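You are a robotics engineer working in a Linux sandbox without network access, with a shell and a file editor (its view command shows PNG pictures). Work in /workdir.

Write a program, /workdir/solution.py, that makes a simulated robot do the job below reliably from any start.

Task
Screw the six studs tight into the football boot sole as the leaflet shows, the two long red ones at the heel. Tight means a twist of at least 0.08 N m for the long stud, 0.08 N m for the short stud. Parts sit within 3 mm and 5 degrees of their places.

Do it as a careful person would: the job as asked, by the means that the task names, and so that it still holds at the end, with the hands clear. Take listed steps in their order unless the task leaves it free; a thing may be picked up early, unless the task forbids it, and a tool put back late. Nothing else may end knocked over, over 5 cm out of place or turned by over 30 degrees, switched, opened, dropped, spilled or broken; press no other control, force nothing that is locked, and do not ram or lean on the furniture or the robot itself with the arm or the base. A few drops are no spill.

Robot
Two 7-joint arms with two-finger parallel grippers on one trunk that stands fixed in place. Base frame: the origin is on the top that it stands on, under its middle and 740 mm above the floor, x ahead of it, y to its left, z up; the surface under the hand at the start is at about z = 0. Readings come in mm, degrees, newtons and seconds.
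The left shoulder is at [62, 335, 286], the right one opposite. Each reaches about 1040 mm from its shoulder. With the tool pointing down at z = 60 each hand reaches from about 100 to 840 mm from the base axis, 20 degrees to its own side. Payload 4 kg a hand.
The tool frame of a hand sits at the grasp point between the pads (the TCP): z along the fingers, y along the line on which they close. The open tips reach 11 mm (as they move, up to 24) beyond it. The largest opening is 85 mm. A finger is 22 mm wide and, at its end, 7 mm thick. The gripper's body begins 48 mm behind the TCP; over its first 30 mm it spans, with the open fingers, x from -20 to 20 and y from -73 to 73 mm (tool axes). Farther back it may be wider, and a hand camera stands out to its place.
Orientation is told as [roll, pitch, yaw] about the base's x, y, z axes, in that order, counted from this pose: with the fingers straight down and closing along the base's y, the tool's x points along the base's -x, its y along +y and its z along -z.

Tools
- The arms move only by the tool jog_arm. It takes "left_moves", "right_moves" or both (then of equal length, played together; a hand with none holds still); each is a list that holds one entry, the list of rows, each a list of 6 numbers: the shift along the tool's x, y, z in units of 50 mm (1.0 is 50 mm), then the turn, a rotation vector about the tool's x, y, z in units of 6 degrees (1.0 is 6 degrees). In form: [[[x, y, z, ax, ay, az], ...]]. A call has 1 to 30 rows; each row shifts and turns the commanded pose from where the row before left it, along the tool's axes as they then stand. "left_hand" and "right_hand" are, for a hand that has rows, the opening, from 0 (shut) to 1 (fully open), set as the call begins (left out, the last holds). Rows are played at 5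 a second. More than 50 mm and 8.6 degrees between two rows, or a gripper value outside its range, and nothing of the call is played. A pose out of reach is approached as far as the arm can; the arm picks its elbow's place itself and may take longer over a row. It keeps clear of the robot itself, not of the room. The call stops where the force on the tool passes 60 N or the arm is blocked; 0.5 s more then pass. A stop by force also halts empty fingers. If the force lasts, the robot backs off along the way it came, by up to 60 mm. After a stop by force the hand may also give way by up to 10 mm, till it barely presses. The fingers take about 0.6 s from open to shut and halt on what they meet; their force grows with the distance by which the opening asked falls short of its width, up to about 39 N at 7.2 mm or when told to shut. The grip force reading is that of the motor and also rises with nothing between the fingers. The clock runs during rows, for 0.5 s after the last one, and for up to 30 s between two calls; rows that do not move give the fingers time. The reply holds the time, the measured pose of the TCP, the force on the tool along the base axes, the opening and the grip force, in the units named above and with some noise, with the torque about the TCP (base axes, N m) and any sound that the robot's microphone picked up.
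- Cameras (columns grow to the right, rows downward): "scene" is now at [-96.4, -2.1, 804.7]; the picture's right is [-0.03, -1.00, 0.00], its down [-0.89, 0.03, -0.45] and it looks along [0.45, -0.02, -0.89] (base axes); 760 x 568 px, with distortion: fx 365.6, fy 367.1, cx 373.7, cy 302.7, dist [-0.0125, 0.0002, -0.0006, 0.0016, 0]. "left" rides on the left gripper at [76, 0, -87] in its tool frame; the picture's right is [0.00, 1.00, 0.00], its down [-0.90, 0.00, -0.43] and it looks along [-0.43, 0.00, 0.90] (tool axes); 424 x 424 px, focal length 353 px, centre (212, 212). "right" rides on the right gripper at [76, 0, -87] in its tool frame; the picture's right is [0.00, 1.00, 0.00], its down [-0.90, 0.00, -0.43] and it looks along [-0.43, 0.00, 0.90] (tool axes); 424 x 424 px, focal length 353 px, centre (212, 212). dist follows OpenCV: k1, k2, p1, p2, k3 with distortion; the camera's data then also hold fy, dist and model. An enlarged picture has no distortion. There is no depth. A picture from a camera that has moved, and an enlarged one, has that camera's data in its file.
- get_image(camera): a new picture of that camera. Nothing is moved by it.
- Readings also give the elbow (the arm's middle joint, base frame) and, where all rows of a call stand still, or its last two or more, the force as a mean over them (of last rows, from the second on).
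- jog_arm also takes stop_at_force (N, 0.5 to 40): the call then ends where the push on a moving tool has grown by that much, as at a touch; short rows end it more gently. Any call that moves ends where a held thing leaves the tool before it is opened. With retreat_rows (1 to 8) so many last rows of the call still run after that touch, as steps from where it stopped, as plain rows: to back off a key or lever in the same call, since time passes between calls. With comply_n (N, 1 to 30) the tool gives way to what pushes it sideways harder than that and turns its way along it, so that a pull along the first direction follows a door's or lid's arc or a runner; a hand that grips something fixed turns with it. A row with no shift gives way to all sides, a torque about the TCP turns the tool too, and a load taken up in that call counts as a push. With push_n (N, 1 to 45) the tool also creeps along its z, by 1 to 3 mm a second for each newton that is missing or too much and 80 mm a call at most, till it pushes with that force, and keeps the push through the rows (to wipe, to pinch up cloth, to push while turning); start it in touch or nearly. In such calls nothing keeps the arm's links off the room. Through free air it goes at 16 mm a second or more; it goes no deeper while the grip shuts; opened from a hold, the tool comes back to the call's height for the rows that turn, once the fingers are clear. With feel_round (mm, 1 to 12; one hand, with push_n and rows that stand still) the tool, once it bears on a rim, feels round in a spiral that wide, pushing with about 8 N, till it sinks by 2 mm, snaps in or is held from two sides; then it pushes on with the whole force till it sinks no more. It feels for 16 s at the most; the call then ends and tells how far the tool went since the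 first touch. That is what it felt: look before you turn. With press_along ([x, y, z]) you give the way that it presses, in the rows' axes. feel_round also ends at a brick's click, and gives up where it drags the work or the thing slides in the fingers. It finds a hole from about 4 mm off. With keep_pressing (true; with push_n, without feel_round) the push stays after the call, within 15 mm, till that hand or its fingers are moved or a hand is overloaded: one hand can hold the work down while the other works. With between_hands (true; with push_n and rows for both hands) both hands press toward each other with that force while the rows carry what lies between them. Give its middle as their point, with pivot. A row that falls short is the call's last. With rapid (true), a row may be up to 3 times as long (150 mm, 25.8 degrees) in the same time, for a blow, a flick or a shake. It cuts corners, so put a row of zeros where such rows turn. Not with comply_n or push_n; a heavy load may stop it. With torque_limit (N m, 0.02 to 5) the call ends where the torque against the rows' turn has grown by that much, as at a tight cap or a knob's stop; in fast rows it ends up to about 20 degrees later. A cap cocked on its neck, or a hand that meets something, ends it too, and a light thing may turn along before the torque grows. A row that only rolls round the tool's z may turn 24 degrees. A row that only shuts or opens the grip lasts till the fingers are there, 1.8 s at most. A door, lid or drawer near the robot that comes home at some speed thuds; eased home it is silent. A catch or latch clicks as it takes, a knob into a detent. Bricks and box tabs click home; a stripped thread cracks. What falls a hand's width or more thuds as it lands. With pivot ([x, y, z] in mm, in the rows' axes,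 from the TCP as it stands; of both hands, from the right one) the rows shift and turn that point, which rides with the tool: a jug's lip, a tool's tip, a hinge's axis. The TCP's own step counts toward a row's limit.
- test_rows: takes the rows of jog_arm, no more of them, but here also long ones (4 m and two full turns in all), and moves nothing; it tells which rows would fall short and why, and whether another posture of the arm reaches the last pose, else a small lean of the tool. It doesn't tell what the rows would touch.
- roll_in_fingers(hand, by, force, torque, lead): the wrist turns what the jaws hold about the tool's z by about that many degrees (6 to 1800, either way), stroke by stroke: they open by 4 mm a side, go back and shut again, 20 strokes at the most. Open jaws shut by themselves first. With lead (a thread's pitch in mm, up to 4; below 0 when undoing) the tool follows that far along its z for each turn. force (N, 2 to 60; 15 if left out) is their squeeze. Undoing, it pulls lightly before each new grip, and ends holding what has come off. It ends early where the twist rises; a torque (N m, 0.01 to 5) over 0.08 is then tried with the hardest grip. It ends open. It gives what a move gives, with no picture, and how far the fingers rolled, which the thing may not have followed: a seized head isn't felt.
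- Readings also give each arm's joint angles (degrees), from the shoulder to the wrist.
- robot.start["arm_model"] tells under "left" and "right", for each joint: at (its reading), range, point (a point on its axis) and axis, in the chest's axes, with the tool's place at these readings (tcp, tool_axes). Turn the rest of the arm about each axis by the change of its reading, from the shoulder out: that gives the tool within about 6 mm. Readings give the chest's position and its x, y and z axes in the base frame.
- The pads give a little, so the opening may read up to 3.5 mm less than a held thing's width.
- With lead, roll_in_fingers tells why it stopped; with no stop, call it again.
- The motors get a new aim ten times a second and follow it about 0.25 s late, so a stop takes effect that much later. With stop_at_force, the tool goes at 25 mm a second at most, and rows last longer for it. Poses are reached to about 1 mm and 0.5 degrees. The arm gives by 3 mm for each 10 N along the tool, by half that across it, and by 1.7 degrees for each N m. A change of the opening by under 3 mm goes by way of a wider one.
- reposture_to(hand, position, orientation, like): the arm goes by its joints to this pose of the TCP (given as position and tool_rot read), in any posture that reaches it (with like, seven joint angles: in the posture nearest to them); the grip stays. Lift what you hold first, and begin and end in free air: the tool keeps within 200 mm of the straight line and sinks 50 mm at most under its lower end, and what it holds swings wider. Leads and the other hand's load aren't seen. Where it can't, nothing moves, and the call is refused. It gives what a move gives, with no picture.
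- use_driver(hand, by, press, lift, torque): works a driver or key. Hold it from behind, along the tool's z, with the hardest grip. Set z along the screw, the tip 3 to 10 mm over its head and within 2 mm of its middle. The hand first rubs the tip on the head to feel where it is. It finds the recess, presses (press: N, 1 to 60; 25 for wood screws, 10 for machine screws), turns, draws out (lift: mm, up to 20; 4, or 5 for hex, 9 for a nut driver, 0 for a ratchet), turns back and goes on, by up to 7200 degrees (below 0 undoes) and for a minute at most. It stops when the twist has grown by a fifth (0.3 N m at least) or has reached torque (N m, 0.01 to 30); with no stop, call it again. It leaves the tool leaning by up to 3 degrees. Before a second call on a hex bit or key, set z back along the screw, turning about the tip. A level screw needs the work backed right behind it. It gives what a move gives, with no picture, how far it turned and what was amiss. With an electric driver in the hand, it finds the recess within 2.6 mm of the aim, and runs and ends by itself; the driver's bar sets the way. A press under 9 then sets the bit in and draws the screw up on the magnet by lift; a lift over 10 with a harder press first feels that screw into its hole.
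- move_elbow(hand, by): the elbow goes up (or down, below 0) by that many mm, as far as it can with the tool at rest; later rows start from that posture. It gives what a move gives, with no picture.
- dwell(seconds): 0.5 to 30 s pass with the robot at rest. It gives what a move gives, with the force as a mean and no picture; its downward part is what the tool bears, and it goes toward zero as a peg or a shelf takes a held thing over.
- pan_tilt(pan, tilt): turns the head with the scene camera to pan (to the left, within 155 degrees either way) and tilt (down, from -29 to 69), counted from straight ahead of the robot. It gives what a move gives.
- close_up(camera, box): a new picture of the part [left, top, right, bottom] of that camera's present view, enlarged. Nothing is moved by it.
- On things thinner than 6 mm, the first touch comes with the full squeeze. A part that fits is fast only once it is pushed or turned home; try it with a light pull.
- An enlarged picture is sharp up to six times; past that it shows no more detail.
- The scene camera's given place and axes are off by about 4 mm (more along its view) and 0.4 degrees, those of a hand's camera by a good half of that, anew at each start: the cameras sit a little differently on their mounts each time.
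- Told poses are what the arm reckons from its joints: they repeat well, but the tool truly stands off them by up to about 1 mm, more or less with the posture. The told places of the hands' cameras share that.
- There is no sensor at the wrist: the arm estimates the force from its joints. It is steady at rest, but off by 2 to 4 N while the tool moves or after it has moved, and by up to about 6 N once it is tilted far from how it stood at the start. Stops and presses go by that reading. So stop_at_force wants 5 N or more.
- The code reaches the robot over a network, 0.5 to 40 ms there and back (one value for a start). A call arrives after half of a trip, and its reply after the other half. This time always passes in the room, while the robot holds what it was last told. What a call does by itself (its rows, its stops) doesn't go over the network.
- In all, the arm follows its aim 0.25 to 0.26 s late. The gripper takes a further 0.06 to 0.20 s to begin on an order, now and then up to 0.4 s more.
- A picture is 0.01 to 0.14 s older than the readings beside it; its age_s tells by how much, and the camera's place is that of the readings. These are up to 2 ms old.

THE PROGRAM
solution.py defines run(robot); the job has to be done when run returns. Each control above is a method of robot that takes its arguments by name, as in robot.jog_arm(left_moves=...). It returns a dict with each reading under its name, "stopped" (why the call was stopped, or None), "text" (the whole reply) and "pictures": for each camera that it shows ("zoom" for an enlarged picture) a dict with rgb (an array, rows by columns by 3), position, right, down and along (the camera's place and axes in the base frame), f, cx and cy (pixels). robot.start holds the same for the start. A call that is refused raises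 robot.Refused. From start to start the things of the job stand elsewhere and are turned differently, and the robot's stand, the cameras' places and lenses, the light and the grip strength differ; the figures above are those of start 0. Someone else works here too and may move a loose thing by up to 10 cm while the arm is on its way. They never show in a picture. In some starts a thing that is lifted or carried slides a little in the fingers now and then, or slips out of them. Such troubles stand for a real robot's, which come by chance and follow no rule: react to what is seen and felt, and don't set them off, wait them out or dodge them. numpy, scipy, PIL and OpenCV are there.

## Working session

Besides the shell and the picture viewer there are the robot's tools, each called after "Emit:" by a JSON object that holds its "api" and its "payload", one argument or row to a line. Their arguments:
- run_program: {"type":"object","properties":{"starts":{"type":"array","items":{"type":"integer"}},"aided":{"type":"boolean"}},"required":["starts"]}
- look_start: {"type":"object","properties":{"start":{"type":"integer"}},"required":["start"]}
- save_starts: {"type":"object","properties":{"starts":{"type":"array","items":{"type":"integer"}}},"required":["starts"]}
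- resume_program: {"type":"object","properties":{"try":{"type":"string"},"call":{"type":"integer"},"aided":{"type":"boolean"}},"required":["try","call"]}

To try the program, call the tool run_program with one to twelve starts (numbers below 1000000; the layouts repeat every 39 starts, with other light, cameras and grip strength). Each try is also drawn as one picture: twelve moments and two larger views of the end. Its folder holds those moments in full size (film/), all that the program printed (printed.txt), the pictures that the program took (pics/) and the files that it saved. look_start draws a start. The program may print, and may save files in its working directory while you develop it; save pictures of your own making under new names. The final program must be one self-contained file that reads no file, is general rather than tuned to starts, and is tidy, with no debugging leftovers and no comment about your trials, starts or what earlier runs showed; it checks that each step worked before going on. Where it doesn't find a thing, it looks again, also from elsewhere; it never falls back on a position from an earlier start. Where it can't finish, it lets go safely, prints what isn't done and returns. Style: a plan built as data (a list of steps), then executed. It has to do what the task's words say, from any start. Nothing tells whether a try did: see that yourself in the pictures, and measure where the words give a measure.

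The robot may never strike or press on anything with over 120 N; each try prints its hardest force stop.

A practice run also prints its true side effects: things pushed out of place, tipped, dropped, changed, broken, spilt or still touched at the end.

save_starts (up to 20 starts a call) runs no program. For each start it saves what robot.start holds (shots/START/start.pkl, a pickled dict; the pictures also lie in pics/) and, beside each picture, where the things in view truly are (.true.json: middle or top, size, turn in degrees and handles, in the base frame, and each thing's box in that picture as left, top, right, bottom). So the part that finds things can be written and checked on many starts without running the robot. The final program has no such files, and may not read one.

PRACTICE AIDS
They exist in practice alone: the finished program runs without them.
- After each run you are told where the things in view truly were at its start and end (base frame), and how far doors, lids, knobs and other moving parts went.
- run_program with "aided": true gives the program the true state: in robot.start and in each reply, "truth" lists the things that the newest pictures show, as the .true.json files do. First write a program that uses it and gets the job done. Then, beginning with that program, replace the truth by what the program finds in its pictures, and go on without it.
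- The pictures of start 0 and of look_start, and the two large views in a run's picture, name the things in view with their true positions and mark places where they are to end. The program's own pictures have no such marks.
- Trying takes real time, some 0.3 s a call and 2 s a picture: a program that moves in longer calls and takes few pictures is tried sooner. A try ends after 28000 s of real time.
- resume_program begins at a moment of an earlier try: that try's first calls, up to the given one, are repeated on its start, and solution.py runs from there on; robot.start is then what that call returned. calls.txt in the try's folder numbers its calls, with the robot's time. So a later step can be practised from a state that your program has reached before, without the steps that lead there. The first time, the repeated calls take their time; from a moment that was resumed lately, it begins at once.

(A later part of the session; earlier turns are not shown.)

```bash
cd /workdir && cat src/i_job.py dev/trace.py
```

```text
# ---------------------------------------------------------------- the job

@dataclass
class Load:
    """A stud in a hand, with its pose in the tool's frame."""
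    hand: str
    kind: str
    pose: np.ndarray


class Job:
    def __init__(self, robot):
        self.body, self.room = Body(robot), Room()
        self.planner = Planner(self.body.arms, self.room, self.body.joints)
        self.load, self.tight, self.explored = None, set(), []

    # Moving about.

    def holds(self, hand):
        return self.load is not None and self.load.hand == hand

    def rise(self, hand, way=None):
        tool = self.body.tool(hand)
        way = way_up(tool) if way is None else way
        if way > 4:
            self.body.jog(hand, shifted(tool, way * UP))

    def travel(self, hand, joints):
        self.rise(hand)
        if np.abs(self.body.joints(hand) - joints).max() > 1:
            for leg in self.planner.route(hand, joints, self.holds(hand)):
                self.body.swing_to(hand, leg)

    def park(self, hand):
        if np.abs(self.body.joints(hand) - PARKED).max() > 8:
            self.travel(hand, PARKED)

    def start(self, stroke):
        if not np.isfinite(stroke.cost):
            raise Trouble("no hand can get there")
        self.park(HANDS[stroke.hand == "left"])
        self.travel(stroke.hand, stroke.joints)

    def hover(self, stroke):
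        self.start(stroke)
        self.body.jog(stroke.hand, shifted(stroke.tool, HOVER * UP), guard=12)

    def lower(self, hand, tool):
        """Line up above a pose, then come down on it."""
        self.body.jog(hand, shifted(tool, HOVER * UP))
        self.body.jog(hand, shifted(tool, 8 * UP), guard=12)
        self.body.jog(hand, tool, step=4, guard=12)

    # Looking.

    def learn_room(self):
        for tilt in (66, 60, 69):
            self.body.turn_head(0, tilt)
            view = self.body.look_from_head()
            table_score, table = find_table(view)
            leaflet_score, leaflet = find_leaflet(view, table[:3, 3])
            if min(table_score, leaflet_score) > 0.3:
                self.room.corner, self.room.leaflet = table[:3, 3], leaflet
                return
        raise Trouble("the table and the leaflet do not show")

    def get_ready(self):
        self.learn_room()
        for hand in HANDS:
            calibrated = self.body.calibrate(hand)
            self.park(hand)
            if not calibrated:
                self.body.calibrate(hand)
            self.body.set_opening(hand, WORK_OPENING)
        self.survey()

    def robot_solids(self):
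        return [box.solid() for hand in HANDS for box in self.planner.arm_boxes(hand, self.body.joints(hand))]

    def survey(self):
        """Look over the whole table from the head; what it cannot see is kept as it was last seen."""
        room, blockers = self.room, self.robot_solids()
        self.learn_room()
        views = [self.body.look_from_head(np.array([260, room.corner[1] - across, 0])) for across in (280, 600, 920)]
        score, sole = max((find_sole(view, room) for view in views), key=lambda fit: fit[0])
        room.sole = sole if score > 0.4 else None
        room.boards = [board for board in room.boards if hidden(board[None, :3, 3], views[0].eye, blockers)[0]]
        room.studs = [stud for stud in room.studs if hidden(stud.middle[None], views[0].eye, blockers)[0]]
        self.explored = []
        for view in views:
            self.note_boards(view)
        while (room.sole is None or len(room.boards) < 2) and self.explore():
            pass
        if room.sole is None:
            raise Trouble("the sole does not show")
        for view in views:
            self.note_spots(view, blockers)
        while self.studs_missing() and self.explore(hidden_only=True):
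            pass

    def studs_missing(self):
        kinds = [stud.kind for stud in self.room.studs + [self.load] if stud] + list(self.room.seated.values())
        return kinds.count("long") < 2 or kinds.count("short") < 4

    def note_boards(self, view):
        for _, pose in find_boards(view, self.room):
            self.room.boards = [old for old in self.room.boards if distance(old[:3, 3], pose[:3, 3]) > 150] + [pose]

    def note_spots(self, view, blockers):
        for spot in find_spots(view, self.room, blockers):
            if all(distance(spot.middle, stud.middle) > (16 if stud.measured else 24) for stud in self.room.studs):
                self.room.studs.append(spot)

    def explore(self, hidden_only=False):
        """Inspect one more part of the table, first those that the head cannot see. False if none is left."""
        room, eye = self.room, self.body.pictures["scene"]["position"]
        blockers = [box.solid() for box in room.screens()[2:] + room.sole_boxes()] + self.robot_solids()
        places = flat_poses(np.arange(-30, room.corner[0] - 60, 50), room.corner[1] - np.arange(70, 1150, 50))[:, :3, 3]
        places = places[gaps(places + 30 * UP, room.screens() + [self.planner.column(h) for h in HANDS], 20) > 15]
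        worth = np.where(hidden(places + 10 * UP, eye, blockers) & (places[:, 0] > 50), 1.0, 0.0 if hidden_only else 0.05)
        for seen in self.explored:
            worth *= distance(places, seen) > 120
        if not worth.any():
            return False
        place = places[np.argmax((distance(places[:, None], places) < 110) @ worth * (worth > 0))]
        self.explored.append(place)
        stroke = cheapest(self.planner.viewpoint(hand, place, 340) for hand in self.free_hands())
        if np.isfinite(stroke.cost):
            self.inspect(stroke, place, 0)
        return True

    def free_hands(self):
        return [self.load.hand] if self.load else HANDS

    def inspect(self, stroke, place, reach):
        """Look at a place with a hand's camera, and measure the studs within reach of it."""
        room, hand = self.room, stroke.hand
        self.start(stroke)
        self.body.order("dwell", seconds=0.5)
        view, blockers = self.body.look(hand), self.body.finger_solids(hand)
        self.note_boards(view)
        score, sole = find_sole(view, room)
        if score > 0.45:
            room.sole = sole
        if room.sole is None:
            return
        old = [stud for stud in room.studs if view.shows(stud.middle, 25) and not hidden(stud.middle[None], view.eye, blockers)[0]]
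        room.studs = [stud for stud in room.studs if stud not in old]
        self.note_spots(view, blockers + self.robot_solids()[:0])
        room.studs += [stud for stud in old if distance(stud.middle, place) < min(reach, 5)
                       and all(distance(stud.middle, other.middle) > 22 for other in room.studs)]
        blockers += [box.solid() for box in room.supports()[1:]]
        for spot in [stud for stud in room.studs if distance(stud.middle, place) < reach]:
            room.studs.remove(spot)
            score, stud = measure_loose(self.body.look(hand, spot.middle, 26), room, spot, blockers)
            if score > 0.42 and all(distance(stud.middle, other.middle) > 10 for other in room.studs):
                room.studs.append(stud)

    def find_stud(self, kind):
        """A loose stud of that kind, freshly measured."""
        for _ in range(40):
            spots = [stud for stud in self.room.studs if stud.kind == kind]
            if spots:
                place = spots[0].middle
                self.inspect(cheapest(self.planner.viewpoint(hand, place, 250) for hand in HANDS), place, 55)
                found = [stud for stud in self.room.studs
                         if stud.kind == kind and stud.measured and distance(stud.middle, place) < 55]
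                if found:
                    return min(found, key=lambda stud: distance(stud.middle, place))
            elif not self.explore():
                break
        raise Trouble(f"no loose {kind} stud is to be found")

    def measure(self, hand, kind, guesses, reach, blockers=(), normal=UP):
        """The pose of a stud near the guesses, or None."""
        view = self.body.look(hand, Stud(kind, guesses[0]).middle)
        score, pose = view.locate(STUD_SHAPES[kind], guesses, reach, (3, 3, 3, 10, 10, 10),
                                  self.body.finger_solids(hand) + list(blockers), normal)
        return pose if score > 0.42 else None

    def measure_load(self):
        load, tool = self.load, self.body.tool(self.load.hand)
        if self.body.opening(load.hand) < 3:
            self.load = None
            raise Trouble("the stud slipped out of the fingers")
        stud = Stud(load.kind, tool @ load.pose)
        guesses = [swung(stud.pose, stud.middle, Rotation.from_rotvec(tool[:3, 1] * slant, degrees=True).as_matrix())
                   @ frame(rotation=turn(2, spin)) for slant in (0, -15, 15, -30, 30) for spin in range(0, 60, 15)]
        pose = self.measure(load.hand, load.kind, guesses, 6, normal=self.body.hand_camera(load.hand).axes[2])
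        if pose is None:
            raise Trouble("the stud does not show between the fingers")
        load.pose = inverse(tool) @ pose

    def measure_socket(self, hand, socket):
        """Look at an empty socket past the held stud, and correct the sole's place by it."""
        expected, tool = self.room.socket(socket), self.body.tool(hand)
        blockers = [placed(tool @ self.load.pose, solid) for solid in STUD_SHAPES[self.load.kind].solids]
        view = self.body.look(hand, expected, 28)
        score, pose = view.locate(SOCKET_SHAPE, [frame(expected)], 16, (3, 3, 3, 0.01, 0.01, 0.01),
                                  blockers + self.body.finger_solids(hand))
        if score < 0.55 or abs(pose[2, 3] - SOCKET_HEIGHT) > 6:
            raise Trouble(f"the socket '{socket}' is not where it was")
        place = slid_to_height(pose, view.eye, pose[:3, 3], (pose[2, 3] + SOCKET_HEIGHT) / 2)[:3, 3]
        self.room.sole = shifted(self.room.sole, (place - expected) * [1, 1, 0])
        return place

    def measure_seated(self, hand, kind, socket):
        """The pose of the stud that stands in a socket, or None."""
        place = self.room.socket(socket)
        pose = self.measure(hand, kind, frame(place + 2.5 * UP, turn(2, np.arange(0, 60, 10))), 12)
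        if pose is None or angle_between(pose[:3, 2], UP) > 8 or not -3 < pose[2, 3] - place[2] < 8:
            return None
        self.room.sole = shifted(self.room.sole, (pose[:3, 3] - place) * [1, 1, 0])
        return frame(pose[:3, 3], onto(pose[:3, 2], UP) @ pose[:3, :3])

    # Handling.

    def pick(self, stud, stroke):
        hand = stroke.hand
        self.hover(stroke)
        pose = self.measure(hand, stud.kind, [stud.pose], 6, [box.solid() for box in self.room.supports()[1:]])
        if pose is None or distance(pose[:3, 3], stud.pose[:3, 3]) > 5 or angle_between(pose[:3, 2], stud.pose[:3, 2]) > 10:
            raise Trouble("the stud is not where it was")
        seen = Stud(stud.kind, pose).middle
        pose = slid_to_height(pose, self.body.hand_camera(hand).eye, seen, (seen[2] + stud.middle[2]) / 2)
        self.lower(hand, shifted(stroke.tool, Stud(stud.kind, pose).middle - stud.middle))
        width = self.body.set_opening(hand, 0)
        if not 11 < width < 21:
            raise Trouble(f"the fingers shut to {width} mm, not on a stud")
        self.room.studs.remove(stud)
        self.load = Load(hand, stud.kind, inverse(self.body.tool(hand)) @ pose)
        self.rise(hand, HOVER + 15)
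        self.measure_load()

    def let_go(self, hand):
        self.load = None
        self.body.set_opening(hand, WORK_OPENING)
        self.rise(hand, HOVER)

    def hover_loaded(self, plan):
        """Carry the stud to the hover of the stroke that plan() gives, planning anew if it slides on the way."""
        for _ in range(4):
            stroke, before = plan(), self.load.pose
            self.hover(stroke)
            self.measure_load()
            after = self.load.pose
            if distance(before[:3, 3], after[:3, 3]) < 1.5 and angle_between(before[:3, 2], after[:3, 2]) < 4:
                stud = stroke.tool @ after
                return frame(stroke.goal[:3, 3], onto(stud[:3, 2], stroke.goal[:3, 2]) @ stud[:3, :3])
        raise Trouble("the stud keeps sliding in the fingers")

    def put_down(self, rests):
        load = self.load
        goal = self.hover_loaded(lambda: self.planner.laying(load.hand, load.pose, rests))
        self.lower(load.hand, goal @ inverse(load.pose))
        self.room.studs.insert(0, Stud(load.kind, goal))
        self.let_go(load.hand)

    def set_in(self, socket):
        """Set the held stud on a socket and turn it until its thread holds it."""
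        load, hand = self.load, self.load.hand
        goal = self.hover_loaded(lambda: self.planner.seating(hand, load.pose, socket))
        place = self.measure_socket(hand, socket)
        tool = frame(place + (THREAD_LENGTH - 0.7) * UP, goal[:3, :3]) @ inverse(load.pose)
        self.lower(hand, shifted(tool, 3 * UP))
        pressed = [swung(shifted(tool, -UP), place, turn(2, -angle)) for angle in np.linspace(0, CATCH_TURN, 7)]
        try:
            self.body.jog(hand, pressed[0], *pressed, shifted(pressed[-1], 0.7 * UP), step=2, guard=25)
        finally:
            self.let_go(hand)
        if self.measure_seated(hand, load.kind, socket) is None:
            raise Trouble(f"the stud did not stay in the socket '{socket}'")
        self.room.seated[socket] = load.kind

    # The steps.

    def seat(self, kind, pair):
        """Bring a stud of that kind into an empty socket of the pair."""
        sockets = [name for name in SOCKETS if name.startswith(pair) and name not in self.room.seated]
        rests = None
        for _ in range(4):
            if self.load is None:
                stud = self.find_stud(kind)
                cost, pickup, _ = self.planner.direct(stud, sockets)
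                if cost > 9:
                    rests = rests or self.planner.rests(kind, sockets, stud)
                    cost, pickup = min((cost, pickup), self.planner.relayed(stud, rests), key=lambda way: way[0])
                self.pick(stud, pickup)
            costs = {name: self.planner.seating(self.load.hand, self.load.pose, name).cost for name in sockets}
            if min(costs.values()) < 8:
                return self.set_in(min(costs, key=costs.get))
            rests = rests or self.planner.rests(kind, sockets, None)
            self.put_down(rests)
        raise Trouble("the stud does not come into a good grasp")

    def tighten(self, kind, pair):
        """Screw the seated stud of the pair down until it is tight."""
        socket = next(name for name in self.room.seated if name.startswith(pair) and name not in self.tight)
        felt_tight, stud = False, frame(self.room.socket(socket) + 4.5 * UP)
        hand = cheapest(self.planner.rolling(hand, stud, socket) for hand in HANDS).hand
        stroke = self.planner.rolling(hand, stud, socket)
        for _ in range(6):
            self.hover(stroke)
            stud = self.measure_seated(hand, kind, socket)
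            if stud is None:
                raise Trouble(f"no stud shows in the socket '{socket}'")
            gap = stud[2, 3] - SOCKET_HEIGHT
            if felt_tight and gap < 2:
                self.tight.add(socket)
                return
            stroke = self.planner.rolling(hand, stud, socket)
            self.hover(stroke)
            self.lower(hand, stroke.tool)
            reply = self.body.order("roll_in_fingers", hand=hand, by=1800, force=15, torque=TORQUE, lead=THREAD_PITCH)
            felt_tight = "twist" in (reply["stopped"] or "")
            self.let_go(hand)
        raise Trouble(f"the stud in the socket '{socket}' does not come tight")

    def recover(self):
        for hand in HANDS:
            if self.holds(hand) and self.body.opening(hand) < 3:
                self.load = None
            if not self.holds(hand):
                self.body.set_opening(hand, WORK_OPENING)
                self.park(hand)
        if self.load:
            side = 1 if self.load.hand == "left" else -1
            self.start(cheapest(self.planner.viewpoint(self.load.hand, np.array([x, side * 340.0, 0]), 270) for x in (250, 320, 390)))
        self.survey()

    def finish(self):
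        for hand in HANDS:
            self.park(hand)


PLAN = [("get_ready",)] + [(action, kind, pair) for kind, pair in (("long", "heel"), ("short", "middle"), ("short", "toe"))
                           for _ in range(2) for action in ("seat", "tighten")] + [("finish",)]


def run(robot):
    job = Job(robot)
    for action, *arguments in PLAN:
        for attempt in range(5):
            try:
                if attempt:
                    job.recover()
                getattr(job, action)(*arguments)
                break
            except Trouble as trouble:
                print(f"{action} {' '.join(arguments)}: {trouble}")
        else:
            print("not done")
            return


# ---- development tracing
import pickle, time, sys, traceback, resource
np.set_printoptions(precision=2,suppress=True,linewidth=200)
LOG=open('log.txt','w'); VIEWS=[0]; JOB=[None]
def log(*a):
    t=JOB[0].body.readings['t'] if JOB[0] else 0
    print(f'{t:7.1f}',*a,file=LOG,flush=True)
def pz(p): return 'None' if p is None else f"{p[:3,3].round(2)} tilt {angle_between(p[:3,2],UP):.1f} az {heading(p[:3,2]):.0f} x {heading(p[:3,0]):.1f}"
def wrap(cls,name,after):
    old=getattr(cls,name) if cls else globals()[name]
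    def new(*a,**k):
        t0=time.process_time(); r=old(*a,**k); after(r,time.process_time()-t0,*a,**k); return r
    if cls: setattr(cls,name,new)
    else: globals()[name]=new
def enter(name):
    old=getattr(Job,name)
    def new(self,*a,**k):
        JOB[0]=self; log('>>',name,*[x for x in a if isinstance(x,str)]); return old(self,*a,**k)
    setattr(Job,name,new)
for n in 'get_ready survey seat tighten recover pick put_down set_in inspect finish'.split(): enter(n)
def _order(r,dt,self,control,**k):
    if 'truth' in r and r['truth']: self.truth=r['truth']
    if control in('close_up','get_image','pan_tilt','dwell'): return
    h=k.get('hand') or ('left' if 'left_moves' in k else 'right'); T=self.tool(h)
    extra=[l for l in r['text'].split('\n') if not l.startswith(('left_','right_','chest','head','t:')) and l.strip()]
    if control=='reposture_to': extra.append(f"dq {np.abs(self.joints(h)-k['like']).max():.0f} q {self.joints(h).round()}")
    log('  ',control[:4],h[0],T[:3,3],'tilt',angle_between(T[:3,2],-UP).round(1),'F',r[h+'_wrist_force'],'w',r[h+'_grip_width'],r['stopped'] or '',*extra)
wrap(Body,'order',_order)
def _view(r,dt,self,picture,eye):
    VIEWS[0]+=1; self.n=VIEWS[0]; j=JOB[0]
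    pic=dict(picture); pic['rgb']=cv2.imencode('.png',picture['rgb'])[1]
    with open('views.pkl','ab') as f: pickle.dump(dict(n=self.n,pic=pic,eye=eye,room={k:([(s.kind,s.pose,s.measured) for s in v] if k=='studs' else v) for k,v in vars(j.room).items()},readings={k:v for k,v in j.body.readings.items() if k not in('pictures','truth','arm_model')},truth=getattr(j.body,'truth',None)),f)
wrap(View,'__init__',_view)
def _locate(r,dt,self,shape,guesses,*a,**k):
    name=[n for n,s in dict(STUD_SHAPES,socket=SOCKET_SHAPE,pads=PADS_SHAPE).items() if s is shape][0]
    log('   view',self.n,name,f'{r[0]:.2f}',pz(r[1]),'d',r[1][:3,3]-guesses[0][:3,3] if len(guesses)<50 else '',f'{dt:.1f}s')
    with open('fits.pkl','ab') as f: pickle.dump((self.n,name,r[0],r[1],np.array(guesses[0]),a,k),f)
wrap(View,'locate',_locate)
wrap(None,'find_spots',lambda r,dt,v,*a:log('   view',v.n,'spots',[(s.kind,*s.middle.round().astype(int).tolist()) for s in r]))
wrap(None,'find_boards',lambda r,dt,v,*a:r and log('   view',v.n,'boards',[(round(s,2),p[:2,3],heading(p[:3,0]).round(1)) for s,p in r]))
wrap(None,'find_sole',lambda r,dt,v,*a:r[0]>.2 and log('   view',v.n,'sole',round(r[0],2),r[1][:2,3],heading(r[1][:3,0]).round(1)))
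wrap(None,'measure_loose',lambda r,dt,v,*a:log('   loose',pz(r[1].pose)))
wrap(Body,'calibrate',lambda r,dt,s,h:log('   camera',h,s.camera_places[h]-CAMERA_PLACE))
wrap(Job,'measure_load',lambda r,dt,s:log('   load',s.load.pose[:3,3],'slant',np.degrees(np.arctan2(s.load.pose[0,2],-s.load.pose[2,2])).round(1),'side',np.degrees(s.load.pose[1,2]).round(1)))
def _pick(old):
    def new(self,stud,stroke):
        if stroke.hand:
            G=inverse(stroke.tool)@stud.pose; log('   planned',stroke.hand,round(stroke.cost,1),G[:3,3],'slant',np.degrees(np.arctan2(G[0,2],-G[2,2])).round(1),'spin',(heading(inverse(G)[:3,1])%60).round())
        return old(self,stud,stroke)
    return new
Job.pick=_pick(Job.pick)
def _direct(r,dt,self,stud,sockets,but=None):
    if stud in self.room.studs: log('   direct',round(r[0],1),r[2],f'{dt:.1f}s')
wrap(Planner,'direct',_direct)
wrap(Planner,'rests',lambda r,dt,*a:log('   rests',[tuple(p[:2,3].round().astype(int).tolist()) for p,c in r[::9]],np.round([c for p,c in r],1),f'{dt:.1f}s'))
wrap(Planner,'relayed',lambda r,dt,*a:log('   relayed',round(r[0],1),f'{dt:.1f}s'))
wrap(Planner,'route',lambda r,dt,*a:dt>2 and log('   route',len(r),f'{dt:.1f}s'))
_Trouble=Trouble.__init__
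def _tr(self,*a): log('!!',*a); Exception.__init__(self,*a)
Trouble.__init__=_tr
_run=run
def run(robot):
    try: _run(robot)
    except BaseException: log(traceback.format_exc()); raise
    finally: print('end',JOB[0].body.readings['t'],sorted(JOB[0].tight),resource.getrusage(0).ru_maxrss//1000,'MB',round(time.process_time()),'cpu')
```

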